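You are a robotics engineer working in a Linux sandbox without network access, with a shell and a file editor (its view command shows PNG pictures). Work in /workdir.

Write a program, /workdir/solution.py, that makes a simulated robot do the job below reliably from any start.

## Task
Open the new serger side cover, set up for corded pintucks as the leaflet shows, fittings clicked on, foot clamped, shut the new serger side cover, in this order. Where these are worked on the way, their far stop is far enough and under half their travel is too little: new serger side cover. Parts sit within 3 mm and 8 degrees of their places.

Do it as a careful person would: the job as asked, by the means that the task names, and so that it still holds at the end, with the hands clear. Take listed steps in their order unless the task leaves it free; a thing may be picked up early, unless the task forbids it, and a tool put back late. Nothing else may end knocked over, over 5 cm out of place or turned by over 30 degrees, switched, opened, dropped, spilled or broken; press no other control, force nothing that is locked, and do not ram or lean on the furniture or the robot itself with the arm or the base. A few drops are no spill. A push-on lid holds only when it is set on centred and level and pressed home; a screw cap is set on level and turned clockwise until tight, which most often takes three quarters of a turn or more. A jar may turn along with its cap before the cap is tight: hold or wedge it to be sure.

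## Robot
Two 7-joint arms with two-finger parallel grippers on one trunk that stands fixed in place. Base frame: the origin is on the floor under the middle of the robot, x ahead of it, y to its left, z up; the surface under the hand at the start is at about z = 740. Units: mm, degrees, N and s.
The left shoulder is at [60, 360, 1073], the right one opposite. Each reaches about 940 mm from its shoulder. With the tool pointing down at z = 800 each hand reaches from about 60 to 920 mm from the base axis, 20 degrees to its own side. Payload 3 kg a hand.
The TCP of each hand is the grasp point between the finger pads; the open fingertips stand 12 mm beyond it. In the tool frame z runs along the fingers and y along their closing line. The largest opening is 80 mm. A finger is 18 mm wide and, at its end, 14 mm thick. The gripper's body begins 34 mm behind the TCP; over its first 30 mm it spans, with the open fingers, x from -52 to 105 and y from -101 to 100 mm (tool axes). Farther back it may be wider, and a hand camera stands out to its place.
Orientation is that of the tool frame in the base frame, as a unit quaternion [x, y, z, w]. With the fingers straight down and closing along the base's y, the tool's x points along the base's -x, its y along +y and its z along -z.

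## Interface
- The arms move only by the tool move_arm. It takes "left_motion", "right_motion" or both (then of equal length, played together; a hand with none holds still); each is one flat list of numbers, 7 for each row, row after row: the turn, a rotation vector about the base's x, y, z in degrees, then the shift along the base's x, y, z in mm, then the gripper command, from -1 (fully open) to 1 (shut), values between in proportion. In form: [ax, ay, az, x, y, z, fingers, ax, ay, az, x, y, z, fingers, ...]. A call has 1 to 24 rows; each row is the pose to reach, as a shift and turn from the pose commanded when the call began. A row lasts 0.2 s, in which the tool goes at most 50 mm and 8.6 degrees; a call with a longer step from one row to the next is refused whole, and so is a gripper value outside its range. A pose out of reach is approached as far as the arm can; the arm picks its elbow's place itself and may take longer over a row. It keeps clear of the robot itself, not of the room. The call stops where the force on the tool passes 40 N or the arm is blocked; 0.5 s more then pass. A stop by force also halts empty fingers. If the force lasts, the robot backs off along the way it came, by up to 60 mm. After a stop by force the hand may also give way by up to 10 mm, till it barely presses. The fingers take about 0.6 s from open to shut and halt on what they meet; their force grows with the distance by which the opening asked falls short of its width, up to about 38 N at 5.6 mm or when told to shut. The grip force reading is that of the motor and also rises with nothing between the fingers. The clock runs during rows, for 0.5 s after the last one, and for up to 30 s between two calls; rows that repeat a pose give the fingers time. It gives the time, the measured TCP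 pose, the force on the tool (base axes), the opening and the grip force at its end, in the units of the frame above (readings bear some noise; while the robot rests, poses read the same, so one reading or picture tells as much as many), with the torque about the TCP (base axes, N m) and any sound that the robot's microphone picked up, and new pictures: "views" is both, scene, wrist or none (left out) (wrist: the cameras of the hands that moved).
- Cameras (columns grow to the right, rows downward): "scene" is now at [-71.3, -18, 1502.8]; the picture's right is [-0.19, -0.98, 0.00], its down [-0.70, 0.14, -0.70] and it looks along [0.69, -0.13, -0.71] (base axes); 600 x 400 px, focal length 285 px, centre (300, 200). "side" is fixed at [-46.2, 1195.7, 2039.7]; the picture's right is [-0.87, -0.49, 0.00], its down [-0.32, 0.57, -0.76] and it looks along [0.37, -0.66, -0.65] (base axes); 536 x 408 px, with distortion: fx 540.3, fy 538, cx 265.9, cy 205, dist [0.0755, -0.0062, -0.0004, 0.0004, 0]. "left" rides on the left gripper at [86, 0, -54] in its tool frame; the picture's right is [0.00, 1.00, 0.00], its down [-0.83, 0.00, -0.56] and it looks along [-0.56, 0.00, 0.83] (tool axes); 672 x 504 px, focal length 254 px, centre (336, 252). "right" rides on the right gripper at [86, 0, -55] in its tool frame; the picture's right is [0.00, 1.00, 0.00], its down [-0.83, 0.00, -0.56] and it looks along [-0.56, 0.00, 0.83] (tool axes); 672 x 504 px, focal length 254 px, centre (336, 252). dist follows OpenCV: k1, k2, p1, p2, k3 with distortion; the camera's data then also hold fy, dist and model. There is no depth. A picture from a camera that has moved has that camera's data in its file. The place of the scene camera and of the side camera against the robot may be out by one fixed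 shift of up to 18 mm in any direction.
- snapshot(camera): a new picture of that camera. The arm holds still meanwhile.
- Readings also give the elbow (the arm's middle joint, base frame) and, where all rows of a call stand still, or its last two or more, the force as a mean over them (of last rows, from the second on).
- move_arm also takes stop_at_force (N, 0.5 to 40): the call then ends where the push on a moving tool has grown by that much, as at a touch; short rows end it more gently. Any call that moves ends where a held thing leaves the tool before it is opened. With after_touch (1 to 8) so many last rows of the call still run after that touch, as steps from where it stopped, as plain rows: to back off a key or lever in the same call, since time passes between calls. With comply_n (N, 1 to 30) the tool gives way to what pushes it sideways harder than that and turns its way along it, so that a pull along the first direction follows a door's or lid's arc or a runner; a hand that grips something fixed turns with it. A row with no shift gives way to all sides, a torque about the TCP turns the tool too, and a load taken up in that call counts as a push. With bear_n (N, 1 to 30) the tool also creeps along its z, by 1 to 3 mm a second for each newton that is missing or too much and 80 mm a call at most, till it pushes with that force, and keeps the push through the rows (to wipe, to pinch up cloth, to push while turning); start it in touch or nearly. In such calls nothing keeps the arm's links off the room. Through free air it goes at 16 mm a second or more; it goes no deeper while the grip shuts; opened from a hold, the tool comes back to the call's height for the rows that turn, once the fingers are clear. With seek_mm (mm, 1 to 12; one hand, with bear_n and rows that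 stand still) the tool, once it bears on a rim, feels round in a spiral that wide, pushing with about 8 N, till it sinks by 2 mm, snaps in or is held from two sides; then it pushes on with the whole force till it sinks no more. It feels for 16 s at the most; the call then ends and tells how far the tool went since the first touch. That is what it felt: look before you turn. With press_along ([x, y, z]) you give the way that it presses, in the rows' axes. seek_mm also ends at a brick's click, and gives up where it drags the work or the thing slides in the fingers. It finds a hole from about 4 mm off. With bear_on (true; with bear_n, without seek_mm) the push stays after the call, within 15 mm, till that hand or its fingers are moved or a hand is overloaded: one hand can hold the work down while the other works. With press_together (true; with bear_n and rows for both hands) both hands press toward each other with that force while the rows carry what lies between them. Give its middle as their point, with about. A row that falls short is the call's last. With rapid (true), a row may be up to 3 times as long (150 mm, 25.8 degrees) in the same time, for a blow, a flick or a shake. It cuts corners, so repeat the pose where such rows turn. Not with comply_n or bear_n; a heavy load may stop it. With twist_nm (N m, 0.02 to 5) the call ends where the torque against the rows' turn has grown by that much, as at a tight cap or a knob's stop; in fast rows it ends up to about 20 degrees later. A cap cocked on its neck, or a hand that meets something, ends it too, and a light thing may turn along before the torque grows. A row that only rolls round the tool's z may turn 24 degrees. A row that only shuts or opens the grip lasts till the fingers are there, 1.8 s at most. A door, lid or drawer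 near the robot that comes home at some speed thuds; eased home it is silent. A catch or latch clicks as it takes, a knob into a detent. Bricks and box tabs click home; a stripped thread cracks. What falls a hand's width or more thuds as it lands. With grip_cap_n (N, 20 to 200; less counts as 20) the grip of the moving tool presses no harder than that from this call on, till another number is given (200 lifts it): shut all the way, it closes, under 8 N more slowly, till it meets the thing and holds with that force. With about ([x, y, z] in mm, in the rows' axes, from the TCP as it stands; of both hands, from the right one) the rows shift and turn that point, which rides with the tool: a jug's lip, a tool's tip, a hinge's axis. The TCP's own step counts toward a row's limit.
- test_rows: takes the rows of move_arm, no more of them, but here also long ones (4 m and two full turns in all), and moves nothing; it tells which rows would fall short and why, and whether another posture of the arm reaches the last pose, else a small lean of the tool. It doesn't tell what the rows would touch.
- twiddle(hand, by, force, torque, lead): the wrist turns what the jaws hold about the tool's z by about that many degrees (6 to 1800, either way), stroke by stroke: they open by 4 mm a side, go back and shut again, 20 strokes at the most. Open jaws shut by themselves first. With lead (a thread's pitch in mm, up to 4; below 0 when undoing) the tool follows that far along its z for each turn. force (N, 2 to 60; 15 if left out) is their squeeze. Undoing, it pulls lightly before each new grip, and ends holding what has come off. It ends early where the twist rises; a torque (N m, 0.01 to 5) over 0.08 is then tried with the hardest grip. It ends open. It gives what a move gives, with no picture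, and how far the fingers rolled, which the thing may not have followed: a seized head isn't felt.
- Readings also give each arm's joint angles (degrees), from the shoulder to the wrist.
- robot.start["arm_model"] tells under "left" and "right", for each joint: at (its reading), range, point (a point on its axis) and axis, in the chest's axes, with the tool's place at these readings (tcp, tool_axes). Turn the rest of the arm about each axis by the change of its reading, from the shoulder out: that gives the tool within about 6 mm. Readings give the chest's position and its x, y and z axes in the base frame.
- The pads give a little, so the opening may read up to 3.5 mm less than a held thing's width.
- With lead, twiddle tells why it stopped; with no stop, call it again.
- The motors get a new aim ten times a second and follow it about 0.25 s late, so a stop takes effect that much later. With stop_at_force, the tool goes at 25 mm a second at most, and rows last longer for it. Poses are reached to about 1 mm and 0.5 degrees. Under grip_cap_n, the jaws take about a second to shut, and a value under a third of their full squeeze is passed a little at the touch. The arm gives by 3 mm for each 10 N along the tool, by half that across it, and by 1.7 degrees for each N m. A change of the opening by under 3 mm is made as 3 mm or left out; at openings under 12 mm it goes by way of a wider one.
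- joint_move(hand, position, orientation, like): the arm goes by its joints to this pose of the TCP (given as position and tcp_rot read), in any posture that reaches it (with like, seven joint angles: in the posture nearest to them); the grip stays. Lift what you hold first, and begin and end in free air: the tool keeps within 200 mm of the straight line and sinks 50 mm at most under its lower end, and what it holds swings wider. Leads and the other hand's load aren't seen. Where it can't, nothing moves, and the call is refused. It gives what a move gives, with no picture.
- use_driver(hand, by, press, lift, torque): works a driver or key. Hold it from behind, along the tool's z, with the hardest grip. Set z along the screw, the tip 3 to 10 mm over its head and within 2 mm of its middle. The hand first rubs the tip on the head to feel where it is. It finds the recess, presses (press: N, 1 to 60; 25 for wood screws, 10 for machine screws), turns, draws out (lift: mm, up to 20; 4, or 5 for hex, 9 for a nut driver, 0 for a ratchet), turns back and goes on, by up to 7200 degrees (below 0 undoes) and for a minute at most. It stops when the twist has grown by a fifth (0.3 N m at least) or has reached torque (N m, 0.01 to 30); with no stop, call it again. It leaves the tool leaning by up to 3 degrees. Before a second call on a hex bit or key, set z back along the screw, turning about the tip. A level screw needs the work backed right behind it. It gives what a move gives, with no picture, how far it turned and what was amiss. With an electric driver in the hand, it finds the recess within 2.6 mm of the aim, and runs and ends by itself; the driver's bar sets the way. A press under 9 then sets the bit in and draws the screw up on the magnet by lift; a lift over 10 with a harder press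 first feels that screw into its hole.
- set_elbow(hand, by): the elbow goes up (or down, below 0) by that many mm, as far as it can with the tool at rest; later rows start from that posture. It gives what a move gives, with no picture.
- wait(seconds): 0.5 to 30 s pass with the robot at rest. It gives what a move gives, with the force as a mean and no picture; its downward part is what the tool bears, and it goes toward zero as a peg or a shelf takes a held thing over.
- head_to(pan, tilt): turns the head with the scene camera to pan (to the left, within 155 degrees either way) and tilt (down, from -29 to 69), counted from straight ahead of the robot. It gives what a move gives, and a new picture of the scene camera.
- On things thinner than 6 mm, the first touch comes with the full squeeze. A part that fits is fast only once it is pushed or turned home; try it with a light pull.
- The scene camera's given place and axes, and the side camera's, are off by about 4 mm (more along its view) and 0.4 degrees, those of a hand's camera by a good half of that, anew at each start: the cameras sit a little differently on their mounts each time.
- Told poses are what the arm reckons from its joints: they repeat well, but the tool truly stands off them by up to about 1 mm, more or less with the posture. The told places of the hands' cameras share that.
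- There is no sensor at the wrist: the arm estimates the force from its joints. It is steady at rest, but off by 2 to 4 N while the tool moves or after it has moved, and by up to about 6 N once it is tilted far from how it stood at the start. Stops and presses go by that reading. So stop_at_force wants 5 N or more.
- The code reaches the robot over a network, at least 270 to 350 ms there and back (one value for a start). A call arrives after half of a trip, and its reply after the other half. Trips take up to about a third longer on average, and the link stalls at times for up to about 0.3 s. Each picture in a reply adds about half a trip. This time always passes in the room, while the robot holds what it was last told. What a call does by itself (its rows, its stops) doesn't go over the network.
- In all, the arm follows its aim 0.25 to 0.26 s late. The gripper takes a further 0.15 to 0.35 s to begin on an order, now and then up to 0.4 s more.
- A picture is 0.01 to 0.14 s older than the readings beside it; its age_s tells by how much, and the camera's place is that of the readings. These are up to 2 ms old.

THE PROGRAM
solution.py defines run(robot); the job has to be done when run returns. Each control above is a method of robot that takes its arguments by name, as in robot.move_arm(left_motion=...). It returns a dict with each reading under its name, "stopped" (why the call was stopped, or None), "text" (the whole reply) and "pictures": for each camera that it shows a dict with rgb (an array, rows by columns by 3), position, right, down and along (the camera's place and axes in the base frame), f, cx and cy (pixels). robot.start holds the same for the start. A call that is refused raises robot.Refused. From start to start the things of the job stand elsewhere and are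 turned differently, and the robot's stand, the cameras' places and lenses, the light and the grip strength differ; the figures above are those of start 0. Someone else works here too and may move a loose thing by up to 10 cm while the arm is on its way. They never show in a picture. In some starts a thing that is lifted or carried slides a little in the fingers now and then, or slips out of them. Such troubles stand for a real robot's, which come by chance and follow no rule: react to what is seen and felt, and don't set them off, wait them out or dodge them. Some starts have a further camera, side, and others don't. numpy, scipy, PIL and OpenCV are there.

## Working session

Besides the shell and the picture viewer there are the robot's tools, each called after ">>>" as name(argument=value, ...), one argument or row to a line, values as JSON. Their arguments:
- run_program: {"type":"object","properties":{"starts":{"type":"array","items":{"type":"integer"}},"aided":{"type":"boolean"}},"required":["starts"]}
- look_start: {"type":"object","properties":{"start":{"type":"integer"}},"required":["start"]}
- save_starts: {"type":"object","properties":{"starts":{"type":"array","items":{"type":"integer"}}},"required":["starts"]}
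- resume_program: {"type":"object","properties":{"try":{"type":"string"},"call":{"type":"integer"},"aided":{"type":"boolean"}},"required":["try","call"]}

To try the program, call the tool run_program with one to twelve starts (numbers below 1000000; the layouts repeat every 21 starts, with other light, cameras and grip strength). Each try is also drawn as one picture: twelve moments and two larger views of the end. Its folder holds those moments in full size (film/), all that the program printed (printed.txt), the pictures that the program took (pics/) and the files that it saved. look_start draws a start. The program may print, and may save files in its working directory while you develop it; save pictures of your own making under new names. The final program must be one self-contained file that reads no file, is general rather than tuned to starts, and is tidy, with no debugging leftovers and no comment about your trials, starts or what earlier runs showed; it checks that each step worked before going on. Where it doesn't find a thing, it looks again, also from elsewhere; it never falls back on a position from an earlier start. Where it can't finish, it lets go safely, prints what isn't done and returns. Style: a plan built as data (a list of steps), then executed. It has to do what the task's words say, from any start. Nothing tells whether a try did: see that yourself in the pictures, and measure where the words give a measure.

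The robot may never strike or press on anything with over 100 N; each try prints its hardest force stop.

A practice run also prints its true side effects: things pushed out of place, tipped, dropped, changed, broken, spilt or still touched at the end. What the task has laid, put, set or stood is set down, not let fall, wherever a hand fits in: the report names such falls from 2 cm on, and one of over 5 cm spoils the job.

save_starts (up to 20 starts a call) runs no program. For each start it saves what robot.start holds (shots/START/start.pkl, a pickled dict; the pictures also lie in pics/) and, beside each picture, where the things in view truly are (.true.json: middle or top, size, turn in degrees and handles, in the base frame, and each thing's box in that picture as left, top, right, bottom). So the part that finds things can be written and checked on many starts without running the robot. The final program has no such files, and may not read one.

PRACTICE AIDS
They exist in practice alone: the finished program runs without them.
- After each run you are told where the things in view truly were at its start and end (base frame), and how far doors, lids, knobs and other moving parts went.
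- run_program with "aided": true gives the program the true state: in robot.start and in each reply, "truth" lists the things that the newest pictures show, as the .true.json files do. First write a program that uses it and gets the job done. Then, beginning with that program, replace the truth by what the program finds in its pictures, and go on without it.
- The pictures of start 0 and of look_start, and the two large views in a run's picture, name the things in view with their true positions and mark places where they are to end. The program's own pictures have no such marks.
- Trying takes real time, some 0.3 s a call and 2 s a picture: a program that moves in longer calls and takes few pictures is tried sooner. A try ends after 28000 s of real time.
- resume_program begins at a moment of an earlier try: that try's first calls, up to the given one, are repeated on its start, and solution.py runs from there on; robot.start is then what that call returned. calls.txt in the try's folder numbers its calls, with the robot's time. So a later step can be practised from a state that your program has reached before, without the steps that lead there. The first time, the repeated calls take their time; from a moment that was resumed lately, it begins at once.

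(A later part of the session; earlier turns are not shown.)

View /workdir/v/a.png

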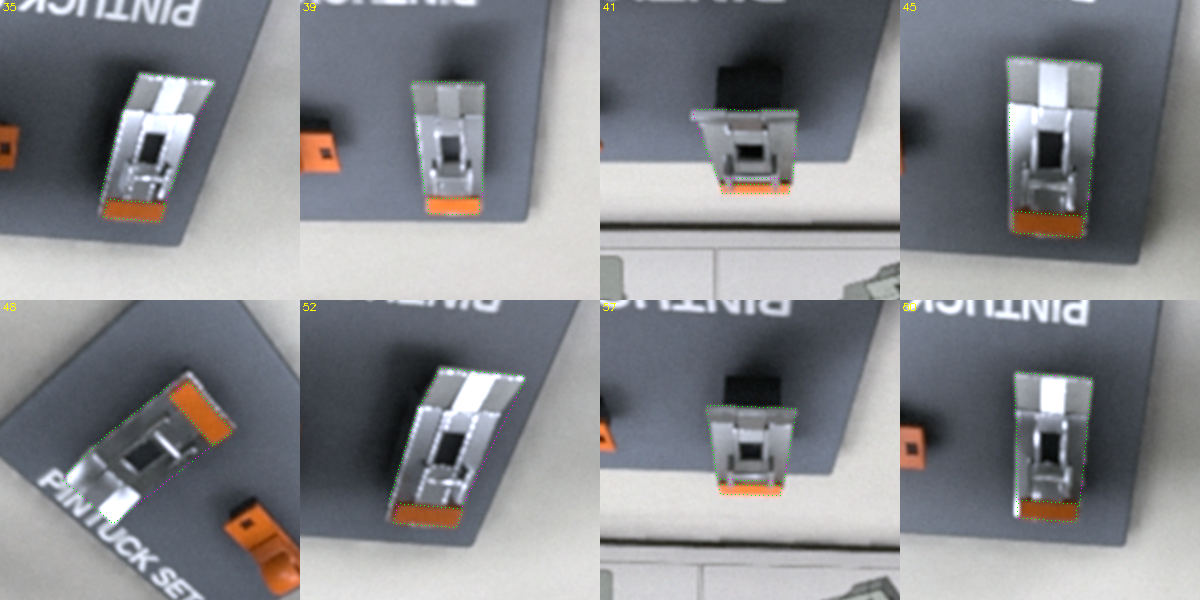

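```bash
cd /workdir && wc -l src/*.py && cat src/f_fit.py src/g_parts.py
```

```text
   155 src/a_math.py
   140 src/b_body.py
   102 src/c_scene.py
   271 src/d_hand.py
   105 src/e_eye.py
   198 src/f_fit.py
    62 src/f_mount.py
   181 src/g_parts.py
   298 src/h_bench.py
   183 src/i_stance.py
   331 src/j_work.py
   286 src/k_job.py
  2312 total


# ---------------------------------------------------------------- fitting shapes to pictures

def depth_in(polygon, pixels):
    """How far inside a convex outline the pixels lie."""
    along = unit(np.roll(polygon, -1, 0) - polygon)
    return ((pixels[:, None] - polygon) * (along[:, ::-1] * (-1, 1))).sum(-1).min(1)


class Shape:
    """How a thing looks: convex pieces (colour, corners), the upper ones last, and straight edges.

    The colour "any" stands for an outline of either contrast; a piece without a colour only hides others.
    """

    def __init__(self, pieces=(), edges=()):
        self.pieces = [(colour, np.array(points, float)) for colour, points in pieces]
        self.edges = np.array(edges, float).reshape(-1, 2, 3)
        self.corners = np.vstack([points for _, points in self.pieces] or [self.edges[:, 0]])
        self.middle = (self.corners.min(0) + self.corners.max(0)) / 2

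    def outline(self, view, pose):
        """For each piece: its colour, points on the outline, and the way out in the picture."""
        hulls = []
        eye = pose.local(view.pose.p)
        for colour, points in self.pieces if eye[2] > self.middle[2] else self.pieces[::-1]:
            pixels = view.project(pose.at(points))
            if pixels.min() < -5e3:
                return
            order = cv2.convexHull(np.float32(pixels), returnPoints=False)[:, 0]
            edge_on = np.ptp(points[:, 2]) == 0 and unit(eye - points[0])[2] < 0.2
            if len(order) > 2 and not edge_on:
                hulls.append((colour, points[order], pixels[order]))
        for k, (colour, points, _) in enumerate(hulls):
            if colour:
                spots, normals = self.along(view, pose, points, np.roll(points, -1, 0))
                pixels, free = view.project(pose.at(spots)), np.ones(len(spots), bool)
                for j, (other, _, polygon) in enumerate(hulls):
                    if j > k or j < k and other == colour:
                        free &= depth_in(polygon, pixels + normals) < -0.3
                yield colour, spots[free], normals[free]
        if len(self.edges):
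            yield ("any", *self.along(view, pose, self.edges[:, 0], self.edges[:, 1]))

    @staticmethod
    def along(view, pose, a, b):
        """Evenly spaced points on the lines from a to b, with the lines' normals in the picture."""
        runs = view.project(pose.at(b)) - view.project(pose.at(a))
        lengths = np.linalg.norm(runs, axis=1)
        lengths[lengths > 2000] = 0
        ends = np.cumsum(lengths)
        count = int(np.clip(ends[-1] / 2, 12, 240)) if ends[-1] > 6 else 0
        at = (np.arange(count) + 0.5) / max(count, 1) * ends[-1]
        line = np.searchsorted(ends, at)
        share = 1 - (ends[line] - at) / lengths[line]
        return a[line] + (b - a)[line] * share[:, None], unit(runs[line])[:, ::-1] * (1, -1)


def edges_near(view, colour, pixels, normals, reach):
    """How far along each normal the edge of a colour lies, and whether there is a clear one."""
    steps = np.arange(-reach - 2, reach + 2.1, 0.5)
    rgb = view.colours(pixels[:, None] + normals[:, None] * steps[:, None])
    if colour == "any":
        amount = rgb.mean(-1)
        drop = np.abs(amount[:, :-4] - amount[:, 4:]) / (amount.mean(1, keepdims=True) + 0.03)
    else:
        amount = strength(rgb, colour)
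        drop = amount[:, :-4] - amount[:, 4:]
    steps, each = steps[2:-2], np.arange(len(pixels))
    peaks = np.where(drop >= ndimage.maximum_filter1d(drop, 3, axis=1), drop, 0)
    best = 2 + np.argmax((np.minimum(peaks, 0.3 + 0.3 * peaks) * (1 - 0.4 * (steps / reach) ** 2))[:, 2:-2], 1)
    window = np.stack([drop[each, best + k] for k in range(-2, 3)], 1)
    weights = np.maximum(window - 0.6 * window[:, 2:3], 1e-6)
    clear = peaks[each, best] > 0.09
    if colour != "any":
        clear &= looks(rgb[each, best - 1], colour, 1.5)
    return steps[best] + weights @ np.arange(-1, 1.1, 0.5) / weights.sum(1), clear


def fit(views, shape, pose, leeway, axes=np.eye(3), reaches=(6, 3, 2, 1.5)):
    """Moves a shape onto its outline in the views.

    The leeway says how far it may shift along, and turn about, each of the axes. Returns the pose
    and, for each view that should show it, the share of the outline that was found.
    """
    leeway, start, x = vec(*leeway), pose, np.zeros(6)

    def moved(by):
        return Pose(start.p + axes @ (by * leeway)[:3], from_vector(axes @ (by * leeway)[3:]) @ start.R)
    for reach in reaches:
        pose, nudged = moved(x), [moved(x + 1e-3 * e) for e in np.eye(6)]
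        slopes, offsets, shares = [np.empty((0, 6))], [np.empty(0)], []
        for view in views:
            found = shown = whole = 0
            for colour, spots, normals in shape.outline(view, pose):
                pixels = view.project(pose.at(spots))
                seen = view.shows(pixels + 2 * normals) & view.shows(pixels - 2 * normals)
                whole += len(seen)
                if seen.any():
                    spots, normals, pixels = spots[seen], normals[seen], pixels[seen]
                    zoom = max(1.0, 0.55 * view.focal / view.pose.local(pose.at(spots))[:, 2].mean())
                    offset, clear = edges_near(view, colour, pixels, normals, reach * zoom)
                    slope = np.stack([((view.project(p.at(spots)) - pixels) * normals).sum(1) for p in nudged], 1)
                    slopes.append(slope[clear] * 1e3)
                    offsets.append(offset[clear])
                    found, shown = found + (clear & (np.abs(offset) < 1.2 * zoom)).sum(), shown + len(clear)
            if shown > 0.3 * whole:
                shares.append(found / shown)
        slope, offset, step = np.vstack(slopes), np.concatenate(offsets), np.zeros(6)
        for scale in (reach, reach / 2, reach / 4, reach / 4):
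            weighted = slope.T / (1 + ((offset - slope @ step) / scale) ** 2)
            step = np.linalg.solve(weighted @ slope + np.eye(6), weighted @ offset - x)
        x = x + step
    return moved(x), shares


def support(shares):
    """One figure for how well a fit held: other things may hide the shape in half of the views."""
    return float(np.mean(sorted(shares)[len(shares) // 2:])) if shares else 0.0


def best_fit(views, shape, starts, leeway, **options):
    """The best of the fits from several starts: (support, pose)."""
    pose, shares = max((fit(views, shape, start, leeway, **options) for start in starts),
                       key=lambda pair: sum(pair[1]) / (len(pair[1]) + 0.2))
    return support(shares), pose


def end_of_rod(view, top, end):
    """The pixel where a plain rod ends, going down it from a point toward and past the point where it should end."""
    a, b = view.project([top, end])
    line = a + np.arange(0, np.linalg.norm(b - a) + 40, 0.5)[:, None] * unit(b - a)
    line = line[view.shows(line)]
    strip = view.colours(line[:, None] + np.outer(np.arange(-2, 3), unit(b - a)[::-1] * (1, -1)))
    change = np.abs(strip[6:] - strip[:-6]).mean((1, 2))
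    marked = np.flatnonzero(change > max(0.04, 3 * np.median(change[:60]))) if len(change) > 60 else []
    return line[3 + marked[0] + np.argmax(change[marked[0]:][:7])] if len(marked) else None


def agreement(views, colour, points, places):
    """How well the views show a colour on a piece, and others round it, with the piece shifted to each of the places."""
    middle, radius = points.mean(0), np.linalg.norm((points - points.mean(0))[:, :2], axis=1).max()
    inner = middle + 0.6 * (points[::len(points) // 8 + 1] - middle)
    outer = rings((1.2 * radius + 4, points[:, 2].min()), count=6) + middle * (1, 1, 0)
    total, weights = np.zeros(len(places)), np.full(len(places), 0.25 * len(views))
    for view in views:
        seen = np.flatnonzero(view.shows(view.project(places + middle)))
        inside, outside = (view.tinted(colour, places[seen, None] + probes).mean(1) for probes in (inner, outer))
        total[seen] += inside - outside
        weights[seen] += 1
    return total / weights


def likely(views, shape, attitudes, places, count):
    """For those of the places where a shape's colours, or something new, show best: the likeliest poses there."""
    compared = [view for view in views if "new" in view.masks]
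    signs = [(views, colour, points) for colour, points in shape.pieces if colour not in (None, "any")]
    signs = [(compared, "new", points) for colour, points in shape.pieces[:2] if colour and compared] + signs
    if not signs:
        return []
    anchor = signs[0][2].mean(0)
    attitudes = [attitude.shifted(-attitude.at(anchor) * (1, 1, 0)) for attitude in attitudes]
    heights = attitudes[0].at(shape.corners)[:, 2]
    probes = places[:, None] + np.outer(np.linspace(heights.min(), heights.max(), 4), Z)
    places = places[sum(view.tinted(colour, probes).any(1) * 1 for some, colour, _ in signs for view in some) > (len(views) > 3)]
    scores = np.array([np.mean([agreement(some, colour, attitude.at(points), places) for some, colour, points in signs], 0)
                       for attitude in attitudes])
    groups, size = [], np.clip(np.ptp(shape.corners, axis=0).max() / 2, 22, 40)
    while len(groups) < count and scores.max(initial=0) > 0.04:
        near = np.linalg.norm(places - places[np.argmax(scores.max(0))], axis=1) < size
        tops = scores[:, near].max(1)
        groups.append([attitudes[k].shifted(np.average(places[near], 0, np.maximum(scores[k, near] - 0.6 * tops[k], 0)))
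                       for k in np.argsort(-tops)[:12] if tops[k] > 0.3 * tops.max()])
        scores[:, near] = 0
    return groups


def unhidden(eye, point, solids, margin=0.0):
    return distances(solids, np.linspace(eye, point, 40)[:-1]).min() > margin


def in_sight(view, point, solids, margin=0.0):
    """Whether a point is in the picture, with none of the solids before it."""
    return view.shows(view.project(point)) and unhidden(view.pose.p, point, solids, margin)


def search(views, shape, groups, leeway, solids):
    """The best fit of a shape from each group of poses: (support, pose), the best first."""
    found = []
    for poses in groups:
        middle = poses[0].at(shape.middle)
        near = sorted((view for view in views if in_sight(view, middle + 10 * Z, solids)),
                      key=lambda view: np.linalg.norm(view.pose.p - middle))[:6]
        if len(poses) > 1 and any(np.linalg.norm(view.pose.p - middle) < 250 for view in near):
            poses = [spun(pose, yaw, pose.at(shape.middle)) for pose in poses for yaw in (-10, 0, 10)]
        found.append(best_fit(near, shape, poses, leeway, reaches=(8, 5, 3, 2, 1.5)))
    return sorted(found, key=lambda pair: -pair[0])


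# ---------------------------------------------------------------- the serger and its parts

BED, DECK, PIN_TOP, MAST_TOP = 855.0, 949.0, 1010.0, 1144.0
PINS = [(153.0, -186.7), (153.0, -258.8), (147.7, -335.0), (54.7, -339.8)]
MAST, BAR_DEPTH = (98.0, -278.8), 35.0
HINGE, COVER_TRAVEL = vec(0, 0, 758), 55.0
LEVER_PIVOT, LEVER_TRAVEL = vec(0.3, 36, 912), 50.0
SERGER_BODY = {
    "bed": Block((-130, -184, TABLE), (126, -58, BED)),
    "pillar": Block((-38, -308, TABLE), (173, -183, DECK)),
    "door handle": Block((-46, -300, 866), (-36, -284, 902)),
    "head": Block((-34, -308, 920), (75, 31, 1016), 38),
    "thread guides": Block((70, -308, 940), (83, -120, 998)),
    "face": Block((-34, -58, 903), (74, 31, 975), 6),
    "take-up": Block((-42, -56, 908), (-30, -24, 1005), 3),
    "needle housing": Block((-39, -80, 922), (-15, -59, 950)),
    "needle": Block((-38, -80, 880), (25, -60, 925)),
    "slider": Block((-42, -126, 950), (-30, -102, 968)),
    "selector": Block((-44, -262, 955), (-30, -240, 975)),
    "dial": Block((-30, -329, 940), (14, -305, 984), 21),
    "feed lever": Block((-33, -331, 802), (1, -305, 815)),
    "handwheel": Block((50, -332, 786), (118, -305, 854), 33),
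    "deck": Block((21, -364, 893), (191, -149, DECK)),
    "lever": Block((-30, 28, 886), (8, 44, 921)),
    "mast": Post((*MAST, DECK), MAST_TOP - DECK, 6.5),
    **{f"pin {k}": Post((*pin, DECK), PIN_TOP - DECK, 6.5, 3) for k, pin in enumerate(PINS)}}
COVER_BODY = {
    "cover wall": Block((-125, -8, -6), (126, 2, 96)),
    "cover top": Block((-129, -58, 88), (126, 2, 96)),
    "cover front": Block((-122, -58, 0), (-80, 0, 96)),
    "cover back": Block((116, -58, 0), (126, 0, 96)),
    "cover handle": Block((-51, 0, 79), (-9, 9, 87))}
BED_EDGES = [[(*a, BED), (*b, BED)] for a, b in [
    ((-129.9, -62), (-129.9, -170)), ((-115, -183.8), (-40, -183.8)), ((-35.1, -92), (-35.1, -178)),
    ((-80, -87), (-40, -87)), ((-82.7, -60), (-82.7, -85))]]
COVER_EDGES = [[(-129.9, -15, 97), (-129.9, -52, 97)], [(-115, 1.3, 97), (-45, 1.3, 97)]]
DECK_EDGES = [[(*a, DECK), (*b, DECK)] for a, b in [
    ((190.8, -165), (190.8, -345)), ((40, -364.3), (175, -364.3)), ((100, -148.7), (175, -148.7))]]
LABEL = ("red", corners((-31.2, -92, 948.5), (-31.2, -61, 972)))
MAST_SHAPE = Shape([("any", rings((5, DECK), (5, 1108))), ("any", rings((6.5, 1108), (6.5, MAST_TOP)))])
UPRIGHTS = [("any", rings((6.3, DECK), (3, PIN_TOP)) + (*pin, 0)) for pin in PINS] + [
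    (colour, points + (*MAST, 0)) for colour, points in MAST_SHAPE.pieces]
PLATE = Shape([("black", corners((-52, -84.1, BED), (-29, -81, BED)))], [[(*a, BED), (*b, BED)] for a, b in [
    ((-82.5, -60), (-82.5, -80)), ((-80, -87.1), (-38, -87.1)), ((-34.5, -92), (-34.5, -130)),
    ((-0.9, -90), (-0.9, -104)), ((-130, -62), (-130, -130))]])
SERGER = Shape([LABEL, *UPRIGHTS], BED_EDGES + DECK_EDGES + list(np.add(COVER_EDGES, HINGE)))


class Grasp(Pose):
    """The tool's pose in a part's frame, with the middle of its pads at a point; the fingers close to a gap."""

    def __init__(self, R, point, gap, cost=0.0):
        super().__init__(placed(R, vec(*point), PAD_MIDDLE).p, R)
        self.gap, self.opening, self.cost = gap, max(gap + 12, 26), cost

    def dip(self, pose, floor):
        """How far the open fingers reach under a floor, with the part at a pose."""
        reach = self.opening / 2 + 14
        return max(0.0, floor - (pose @ self).at(corners((-9, -reach, -6), (9, reach, 12)))[:, 2].min())

    def altered(self, shift, cost):
        return Grasp(self.R, self.at(PAD_MIDDLE) + shift, self.gap, self.cost + cost)


def grasps_round(point, closing, gap):
    """Grasps from all sides round a closing line."""
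    across = {"x": turn(Z, 90), "y": np.eye(3), "z": turn(X, 90)}[closing]
    return [Grasp(across @ turn(Y, pitch) @ turn(Z, roll), point, gap) for pitch in range(0, 360, 10) for roll in (0, 180)]


def grasps_from_above(gap, *lows, at=(0, 0), azimuths=(0,), usual=0, step=10):
    """Grasps whose pads reach down to one of the heights; the first height and the usual tilt cost least."""
    return [Grasp(pointing(azimuth, tilt), (*at, low + 9 * np.abs(turn(Y, tilt)[2]).sum()), gap,
                  0.04 * abs(tilt - usual) + 3 * k)
            for k, low in enumerate(lows) for azimuth in azimuths for tilt in range(60, -61, -step)]


def bar_grasps():
    """Grasps on the faces of the crossbar, from where the camera has the stem's tip in view, or nearly."""
    for grasp in (grasp for x in (-62, 62, 115) for grasp in grasps_round((x, 0, 174.3), "z", 8)):
        distance = (grasp @ HAND_CAMERA).local(174.3 * Z)[2]
        grasp.cost = 0.0 if distance > 143 else 3.0
        if distance > 110:
            yield grasp


class Kind:
    """A sort of part: how it looks, the room that it takes, and how it is gripped when it stands and when it lies.

    Its origin is in the middle of its underside. `falls` are the turns in which it can come to lie;
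    let go at a lean of up to `steady`, it rocks back onto its underside.
    """

    def __init__(self, pieces, body, grasps=(), falls=(), fall_grasps=(), steady=0, is_round=True, heights=()):
        self.shape, self.body, self.grasps, self.fall_grasps = Shape(pieces), body, grasps, fall_grasps
        self.falls, self.steady, self.is_round, self.heights = falls, steady, is_round, (*heights, TABLE)
        self.balls = np.vstack([solid.balls() for solid in body])
        self.size = np.linalg.norm(np.ptp(self.shape.corners, axis=0))

    def lowest(self, pose):
        return (pose.at(self.balls[:, :3])[:, 2] - self.balls[:, 3]).min()

    def resting(self, R, point):
        """Its pose when it is turned so, with its middle over a point and its lowest spot level with it."""
        pose = Pose(-R @ self.shape.middle * (1, 1, 0), R)
        return pose.shifted(point - self.lowest(pose) * Z)

    def any_yaw(self, R):
        """Whether it is the same at any yaw, when it is turned so."""
        return self.is_round and abs(R[2, 2]) > 0.98

    def attitudes(self, R, height):
        step = 360 if self.any_yaw(R) else 5 if self is BAR else 30
        return [self.resting(turn(Z, yaw) @ R, height * Z) for yaw in range(0, 360, step)]

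    def leeway(self, pose):
        return (10, 10, 0, 0, 0, 0 if self.is_round else 15) if pose.upright else (10, 10, 2, 3, 3, 15)


def cone_kind(colour):
    return Kind([(colour, rings((27.7, 8), (18, 100), (16.5, 104))), (None, rings((12, 103), (12, 113))),
                 ("any", rings((5.8, 113.5)))],
                [Post((0, 0, 0), 103, 27.5, 17), Post((0, 0, 103), 9, 12)], grasps_from_above(39, 73, 82),
                [turn(Y, 96)], grasps_round((0, 0, 88), "y", 39), 8)


HOLDER = Kind([("grey", rings((24.7, 0), (24.7, 4))), ("grey", rings((16, 4), (12.7, 44))), ("black", rings((7.2, 44.4)))],
              [Post((0, 0, 0), 4, 25), Post((0, 0, 4), 40, 16, 12.5)], grasps_from_above(27, 20, 30),
              [turn(Y, 107), turn(Y, 180)], grasps_round((0, 0, 30), "y", 27) + grasps_round((0, 0, 2), "y", 49), 36)
REEL = Kind([("purple", rings((19, 3), (19, 33))), ("any", rings((21, 33), (21, 36))), ("black", rings((7, 36)))],
            [Post((0, 0, 0), 36, 21)], grasps_from_above(41, 20, 26),
            [turn(Y, 90)], grasps_round((0, 0, 28), "y", 41), 30)
CAP = Kind([("red", rings((17, 0), (17, 3))), ("red", rings((10, 3), (10, 12)))],
           [Post((0, 0, 0), 3, 17), Post((0, 0, 3), 9, 10)], grasps_from_above(19, 4.2),
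           [turn(Y, 180)], grasps_round((0, 0, 1.5), "y", 33), 60)
FOOT = Kind([("any", np.vstack([corners((-9.3, -8, 0), (9.3, 16, 2.4)), corners((-9.3, -20.8, 5), (9.3, -20.8, 6.6))])),
             ("orange", corners((-8.5, 14.2, 4.9), (8.5, 20.1, 4.9)))],
            [Block((-9.3, -21, 0), (9.3, 21, 8))],
            grasps_from_above(18, -2, at=(0, -4.7), azimuths=(90, -90), usual=30, step=5),
            [turn(Y, 180), turn(Y, 90), turn(Y, -90)], grasps_round((0, 6, 2), "x", 18) + grasps_round((0, 0, 4), "y", 41),
            55, False, (760.0,))
GUIDE = Kind([("orange", np.vstack([corners((-5, -5.7, 2), (15, 5.7, 2)), corners((-1, -5.7, 5.4), (8.5, 5.7, 5.4))])),
              ("orange", corners((-15, -6, 0), (15, 6, 2))),
              ("orange", rings((4.9, -4.3), (4.9, 4.3))[:, (0, 2, 1)] + (4, 0, 10.3))],
             [Block((-15, -6, 0), (15, 6, 3)), Block((-1, -5, 3), (9, 5, 15))],
             grasps_from_above(9, 2.8, at=(3.5, 0), azimuths=(0, 180), usual=30),
             [turn(Y, -143), turn(Y, 122), turn(X, 90), turn(X, -90)],
             grasps_round((3.5, 0, 6), "y", 9.5) + grasps_round((0, 0, 1), "x", 29), 40, False, (756.0,))
BAR = Kind([("any", corners((-88, -7, 170.5), (170, 7, 178))), ("any", rings((3, 0), (3, 170.5)))],
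           [Post((0, 0, 0), 169, 3), Block((-89, -7, 170), (171, 21, 178))], list(bar_grasps()),
           [turn(X, 88.7), turn(X, -84)], list(bar_grasps()), is_round=False)
STEM = Shape([("any", rings((3, 0), (3, 90)))])
BAR_IN_STAND = Shape([*BAR.shape.pieces, (None, rings((12, -10), (12, 55)))])
STAND = Kind([("wood", corners((-50, -40, 10), (50, 40, 10))), ("any", rings((12, 10), (12, 65)))],
             [Block((-50, -40, 0), (50, 40, 10)), Post((0, 0, 10), 55, 12)], is_round=False)


class Part:
    """A part, where it was last seen, and whether it is still to be fitted."""

    def __init__(self, name, kind):
        self.name, self.kind, self.pose, self.seen, self.loose = name, kind, None, None, True

    def unplace(self):
        self.seen, self.pose = self.middle(), None

    def located(self):
        if self.pose is None:
            raise Trouble(f"the {self.name} isn't to be seen")
        return self

    def middle(self):
        return self.pose.at(self.kind.shape.middle) if self.pose else self.seen

    def is_at(self, pose, tolerance):
        return self.located().pose.upright and np.linalg.norm(self.pose.p - pose.p) < tolerance

    def solids(self):
        return [solid.moved(self.pose) for solid in self.kind.body]
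```

```bash
cd /workdir && cat src/h_bench.py
```

```text
# ---------------------------------------------------------------- what stands where

REACH = (vec(150, -1100), vec(1150, 900))
SURE = 0.62


def around(centre, radius, spacing):
    places = grid(centre[:2] - radius, centre[:2] + radius, spacing).reshape(-1, 3)
    return places[np.linalg.norm((places - centre)[:, :2], axis=1) <= radius]


def crossings(found):
    """The points in the room that matched pixels show."""
    points = [np.empty((0, 3))]
    for a, here, b, there in found:
        rays_a, rays_b = a.rays(here), b.rays(there)
        across = np.cross(rays_a, rays_b)
        good = (np.abs(passing(a, here, b, there)) < 0.6) & (np.linalg.norm(across, axis=1) > 0.15)
        depths = np.sum(np.cross(b.pose.p - a.pose.p, rays_b) * across, 1) / (np.sum(across ** 2, 1) + 1e-9)
        points.append((a.pose.p + rays_a * depths[:, None])[good & (depths > 0)])
    return np.vstack(points)


def in_stand(bar):
    return bar.upright and bar.p[2] < TABLE + 25


def fit_in_stand(views, stand):
    """Fits the wooden stand, and then the thread bar in it, which leans a little toward its long arm: (support, pose)."""
    near = [stand.shifted(by) for by in (0 * Z, *rings((5, 0), (10, 0), count=5))]
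    stands, stand = best_fit(views, STAND.shape, near, STAND.leeway(stand), reaches=(5, 3, 2, 1.5))
    score, pose = best_fit(views, BAR_IN_STAND, [stand @ Pose(10 * Z, turn(Y, 0.5))], (0.1, 0.1, 0.1, 0.1, 0.1, 3),
                           reaches=(6, 4, 3, 2, 2))
    return score * (stands > SURE), pose


def tees(points, count=6):
    """The poses of the thread bar in which it best follows a cloud of points, from threes of them drawn at random."""
    if len(points) < 30:
        return []
    a, b, c = points[CHANCE.integers(len(points), size=(3, 20000))]
    along = unit(b - a + 1e-6)
    joints = a + along * np.sum((c - a) * along, 1, keepdims=True)
    stem, span, *arms = (np.linalg.norm(run, axis=1) for run in (joints - c, b - a, a - joints, b - joints))
    fitting = (stem > 50) & (stem < 180) & (span > 70) & (np.maximum(*arms) < 175)
    along, joints, up = along[fitting], joints[fitting], unit((joints - c)[fitting])
    probes = joints[:, None] + np.concatenate([along[:, None] * np.linspace(-85, 165, 18)[:, None],
                                               up[:, None] * np.linspace(-170, -15, 12)[:, None]], 1)
    scores = np.maximum(1 - cKDTree(points).query(probes, distance_upper_bound=10)[0] / 10, 0).mean(1)
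    return [placed(np.c_[along[k], np.cross(up[k], along[k]), up[k]], joints[k], 174 * Z) for k in np.argsort(-scores)[:count]]


class Spot:
    """The poses in which a part rests or may rest somewhere, the things under it, and the lift that frees it.

    The offset is where it is let go, in its own frame at rest: a little higher or at a lean, where no hand fits in else.
    """

    def __init__(self, poses, ground, rise, cost=0.0, offset=ORIGIN):
        self.poses, self.ground, self.rise, self.cost, self.offset = poses, ground, rise, cost, offset
        self.floor = {"bed": BED, "deck": DECK}.get(ground[0], TABLE) - 0.5

    def raised(self, by):
        return Spot(self.poses, self.ground, self.rise - by, 6 + by / 15, Pose(by * Z))

    def leaning(self, offset, cost):
        return Spot(self.poses, self.ground, self.rise, self.cost + cost, offset)


class Bench:
    """The serger, its parts and all else on the table, as last seen."""

    def __init__(self):
        kinds = {"guide": GUIDE, "foot": FOOT, "reel": REEL, "cap": CAP, "bar": BAR, "stand": STAND,
                 **{f"holder {k}": HOLDER for k in (1, 2, 3)},
                 **{f"{colour} cone": cone_kind(colour) for colour in ("orange", "yellow", "blue")}}
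        self.parts = {name: Part(name, kind) for name, kind in kinds.items()}
        self.serger, self.plate, self.cover, self.clutter, self.bare = None, None, 0.0, [], None

    def cover_frame(self, angle):
        return self.serger @ Pose(HINGE, turn(X, -angle))

    def things(self):
        """The solids of everything, by name."""
        things = {"table": [Block((*REACH[0], TABLE - 40), (*REACH[1], TABLE))], "clutter": self.clutter}
        if self.serger:
            things.update({name: [solid.moved(self.serger)] for name, solid in SERGER_BODY.items()})
            things.update({name: [solid.moved(self.cover_frame(self.cover))] for name, solid in COVER_BODY.items()})
        return {**things, **{name: part.solids() for name, part in self.parts.items() if part.pose}}

    def solids(self, *without):
        return [solid for name, solids in self.things().items() if name not in without for solid in solids]

    def named(self, *names):
        return [solid for name, solids in self.things().items() if name in names for solid in solids]

    def lacking(self, parts):
        other = copy.copy(self)
        other.parts = {name: part for name, part in self.parts.items() if part not in parts}
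        return other

    def spot_of(self, part):
        pose, kind = part.located().pose, part.kind
        height, poses = kind.lowest(pose), all_round(pose, part.middle(), 5) if kind.any_yaw(pose.R) else [pose]
        if kind is BAR and pose.upright:
            return Spot(poses, ("stand", "table"), 75) if in_stand(pose) else Spot(poses, ("mast",), 0)
        if height < BED - 10:
            return Spot(poses, ("table",), 160 if kind.is_round else 45)
        if height < DECK - 10:
            return Spot(poses, ("bed", "cover top"), 12)
        pins = [k for k, pin in enumerate(PINS) if np.linalg.norm(self.serger.local(pose.p)[:2] - pin) < 6]
        return Spot(poses, self.seat(pins[0], height).ground if pins else ("deck",), max(PIN_TOP + 10 - height, 20))

    def seat(self, pin, height):
        """The spot on one of the pins, over whatever is on it already."""
        pose = self.serger @ level(*PINS[pin], height)
        below = [name for name, part in self.parts.items()
                 if not part.loose and np.linalg.norm((part.pose.p - pose.p)[:2]) < 10]
        return Spot(all_round(pose, pose.p, 5), (f"pin {pin}", "deck", *below), PIN_TOP + 10 - height)

    def free_places(self, low, high, wanted, avoid=()):
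        """Places on bare table between two corners, the free ones near the wanted one first."""
        places = grid(low, high, 20).reshape(-1, 3) + TABLE * Z
        points = self.serger.at(places)
        bare = ndimage.map_coordinates(self.bare, (points[:, :2] - REACH[0]).T / 10, order=1)
        room = distances([*self.solids("table"), *avoid], points + 30 * Z, 110.0)
        scores = np.minimum(3 * bare, room) - 0.1 * np.linalg.norm(places[:, :2] - wanted, axis=1)
        return points[np.argsort(-scores)][:12]

    def find_serger(self, views):
        """From its red label, with its front turned any way toward the robot."""
        label, rough = Shape([LABEL]), Shape([LABEL], SERGER.edges)
        for pose, in likely(views, label, [level(0, 0, 0)], grid(*REACH, 5).reshape(-1, 3), 8):
            starts = [spun(pose, yaw, pose.at(label.middle)) for yaw in range(-72, 73, 8)]
            _, pose = best_fit(views, rough, starts, (10, 10, 0, 0, 0, 5), reaches=(10, 6, 3))
            pose, shares = fit(views, SERGER, pose, (5, 5, 0, 0, 0, 2))
            if support(shares) > SURE:
                self.serger = pose
                return
        raise Trouble("the serger isn't to be seen")

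    def sightings(self, kind, views, places, turns, heights, count=6):
        """Where a kind of part seems to rest over the places, in these turns: (support, pose), the best first."""
        found, machine = [], self.named(*SERGER_BODY, *COVER_BODY)
        for R, height in itertools.product(turns, heights):
            ledges = self.named("deck") if height > BED else self.named("bed", "cover top")
            raised = distances(ledges, places + (np.clip(height, BED, DECK) - 4) * Z) < 0
            attitudes = kind.attitudes(R, height)
            groups = likely(views, kind.shape, attitudes, places[raised == (height >= BED)], count)
            found += search(views, kind.shape, groups, kind.leeway(attitudes[0]), machine)
        return sorted(found, key=lambda pair: -pair[0] - 0.04 * pair[1].upright)

    def candidates(self, part, views, places, fallen=False):
        """The poses in which a part seems to rest over the places, where no other one is; the likeliest first."""
        kind, upright = part.kind, [np.eye(3)]
        if kind is BAR:
            stands = self.sightings(STAND, views, places, upright, [TABLE], 10)[:4]
            found = [self.refit(part, views, stand @ level(0, 0, 10, yaw)) for _, stand in stands for yaw in (0, 180)]
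            found += self.stray_bars(views, places) if fallen else []
        else:
            found = self.sightings(kind, views, places, upright, kind.heights)
            if fallen:
                found += self.sightings(kind, views, places, kind.falls, [TABLE], 4)
                found += self.sightings(kind, views, places, upright + kind.falls, [BED, DECK], 2)
                found += [self.refit(part, views, self.serger @ level(*pin, height)) for pin, height in self.seats(kind)]
        if part.pose:
            found.append(self.refit(part, views, part.pose))
        others = [other.middle() for other in self.parts.values() if other.pose and other is not part and other.kind is not STAND]
        centre, poses = places.mean(0), []
        for score, pose in sorted(found, key=lambda pair: 3e-4 * np.linalg.norm((pair[1].p - centre)[:2]) * fallen -
                                  pair[0] - 0.04 * pair[1].upright):
            middle = pose.at(kind.shape.middle)
            if score > SURE and all(np.linalg.norm(middle - other) > 20 for other in others):
                poses.append(pose)
                others.append(middle)
        return poses

    def find(self, part, views, places, fallen=False):
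        poses = self.candidates(part, views, places, fallen)
        if poses:
            self.note(part, poses[0])
        return bool(poses)

    def note(self, part, pose):
        part.pose = pose
        if part.kind is BAR and in_stand(pose):
            self.parts["stand"].pose = level(*pose.p[:2], TABLE, pose.yaw)

    @staticmethod
    def seats(kind):
        """The pins that a kind of part goes on, and how high it sits there."""
        if kind in (REEL, CAP):
            return [(PINS[3], DECK + 36 * (kind is CAP))]
        return [(pin, DECK + 4 * (kind is not HOLDER)) for pin in PINS[:3] if kind.is_round]

    def stray_bars(self, views, places):
        """Where the thread bar seems to be: in the mast, or anywhere among what is new in the views."""
        in_mast = [self.serger @ level(*MAST, MAST_TOP - BAR_DEPTH, yaw) for yaw in range(0, 360, 10)]
        found = [best_fit(views, BAR.shape, in_mast, (0.5, 0.5, 1, 0.5, 0.5, 5), reaches=(8, 4, 2, 2))]
        for pose in tees(self.novelties(views, places)):
            near = [view for view in views if view.shows(view.project(pose.at(150 * Z)))]
            found.append(best_fit(near, BAR.shape, [pose], (5, 5, 5, 3, 3, 3), reaches=(6, 4, 3, 2, 1.5)))
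        return found

    def novelties(self, views, places):
        """Points over the places that several views show as new, apart from the things that are known."""
        cells = (places[:, None] + np.arange(TABLE + 4, MAST_TOP + 100, 5)[:, None] * Z).reshape(-1, 3)
        votes, known = np.zeros(len(cells), np.int8), self.named(*self.parts, *COVER_BODY)
        for view in (view for view in views if "new" in view.masks):
            votes += view.shows(view.project(cells), view.masks["new"] & ~view.covered_by(known))
        return cells[votes >= 4][distances(self.solids("table", "clutter"), cells[votes >= 4]) > 0]

    def floor_at(self, point):
        """How high the top is that lies under a point."""
        return next((top for top, names in ((DECK, ["deck"]), (BED, ["bed", "cover top"]))
                     if point[2] > top and distances(self.named(*names), vec(*point[:2], top - 4)) < 0), TABLE)

    def find_all(self, views):
        """Finds the serger, and then the parts as they stand at first: the foot is near the guide."""
        self.find_serger(views)
        guide = self.parts["guide"]
        for part in self.parts.values():
            areas = [(self.serger.at((0, -200, 0)), radius, 5) for radius in (560, 800)]
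            if part.kind is FOOT:
                areas = [(guide.pose.p, radius, 2.5) for radius in (80, 180) if guide.pose]
            if part.kind is not STAND:
                any(self.find(part, views, around(*area)) for area in areas)

    def lies_open(self, part, view):
        """Whether a view should show the part, if it is still where it was."""
        points = part.pose.at(part.kind.shape.corners)
        return (view.shows(view.project(points)).mean() > 0.85 and np.linalg.norm(view.pose.p - part.pose.p) < 450 and
                in_sight(view, points.mean(0), self.solids(part.name, "table", "stand", "clutter"), 6))

    @staticmethod
    def refit(part, views, pose, reaches=(12, 6, 3, 2, 2)):
        if part.kind is BAR and in_stand(pose):
            return fit_in_stand(views, level(*pose.p[:2], TABLE, pose.yaw))
        leeway = (0.5, 0.5, 1, 0.5, 0.5, 5) if part.kind is BAR and pose.upright else part.kind.leeway(pose)
        return best_fit(views, part.kind.shape, [pose], leeway, reaches=reaches)

    def measure(self, part, views, reaches=(12, 6, 3, 2, 2), least=SURE):
        """Fits a part anew where it was last seen. False if it isn't there."""
        score, pose = self.refit(part, views, part.pose, reaches)
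        if score > least:
            self.note(part, pose)
        return score > least

    def review(self, view):
        """Follows up the loose parts that a view no longer shows in their places. Returns their names."""
        moved = []
        for part in self.parts.values():
            if part.loose and part.pose and part.kind.is_round and self.lies_open(part, view):
                before, (colour, points) = part.pose, part.kind.shape.pieces[0]
                if view.tinted(colour, before.at(0.8 * points + 0.2 * points.mean(0))).mean() < 0.45:
                    if not (self.measure(part, [view]) or self.find(part, [view], around(before.p, 130, 4))):
                        part.unplace()
                    if part.pose and np.linalg.norm(part.pose.p - before.p) < 6:
                        part.pose = before
                    else:
                        moved.append(part.name)
        return moved

    def find_plate(self, view):
        """Notes the serger's frame as one close view of the needle plate shows it."""
        frame, shares = fit([view], PLATE, self.serger, (2, 2, 1, 0, 0, 0.5), reaches=(5, 3, 2, 1.5))
        self.plate = frame if support(shares) > SURE else self.serger

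    def map_clutter(self, views, found):
        """Maps what else stands on the table: by where no bare top is seen, and by matched pixels."""
        cells, known = grid(*REACH, 10), self.solids("table", "clutter")
        levels = TABLE + np.arange(0, 230, 12.0)
        points = cells[:, :, None] + levels[:, None] * Z
        bare, filled = np.zeros((2, *points.shape[:-1]))
        for view in views:
            free, rgb = view.clear & ~view.covered_by(known), view.raw / view.white
            plain = (rgb.min(-1) > 0.45) & (np.ptp(rgb, axis=-1) < 0.2 * rgb.max(-1))
            pixels = view.project(points)
            bare += view.shows(pixels, plain & free)
            filled += view.shows(pixels, ~plain & free)
        table = ndimage.binary_opening((bare[..., 0] >= 2) & (bare[..., 0] > 2 * filled[..., 0]), iterations=2)
        hidden = bare[..., 0] + filled[..., 0] < 2
        top = ndimage.binary_fill_holes(ndimage.binary_closing(table | hidden, iterations=4))
        stacked = np.cumprod((filled >= 2) & (filled > 2.5 * bare), -1).sum(-1) * ndimage.binary_erosion(top)
        heights = ndimage.grey_dilation(np.where(stacked > 3, TABLE + 12.0 * stacked, 0), 3)
        spots = crossings(found)
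        spots = spots[(spots[:, 2] > TABLE + 25) & (spots[:, 2] < MAST_TOP) &
                      ((spots[:, :2] > REACH[0]) & (spots[:, :2] < REACH[1])).all(1)]
        spots = spots[distances(known, spots) > 20]
        spots = spots[cKDTree(spots).query_ball_point(spots, 30, return_length=True) >= 6]
        printed = np.zeros_like(heights)
        np.maximum.at(printed, tuple(np.int32((spots[:, :2] - REACH[0]) / 10 + 0.5).T), spots[:, 2] + 25)
        disc = np.linalg.norm(grid((-3, -3), (3, 3), 1), axis=-1) < 3.3
        beside_known = distances(known, cells + (TABLE + 20) * Z, 60.0) < 50
        heights = np.maximum(heights * ~beside_known, ndimage.grey_dilation(printed, footprint=disc))
        self.clutter, self.bare = [Relief(cells, heights)], ndimage.distance_transform_edt(table, 10)
```

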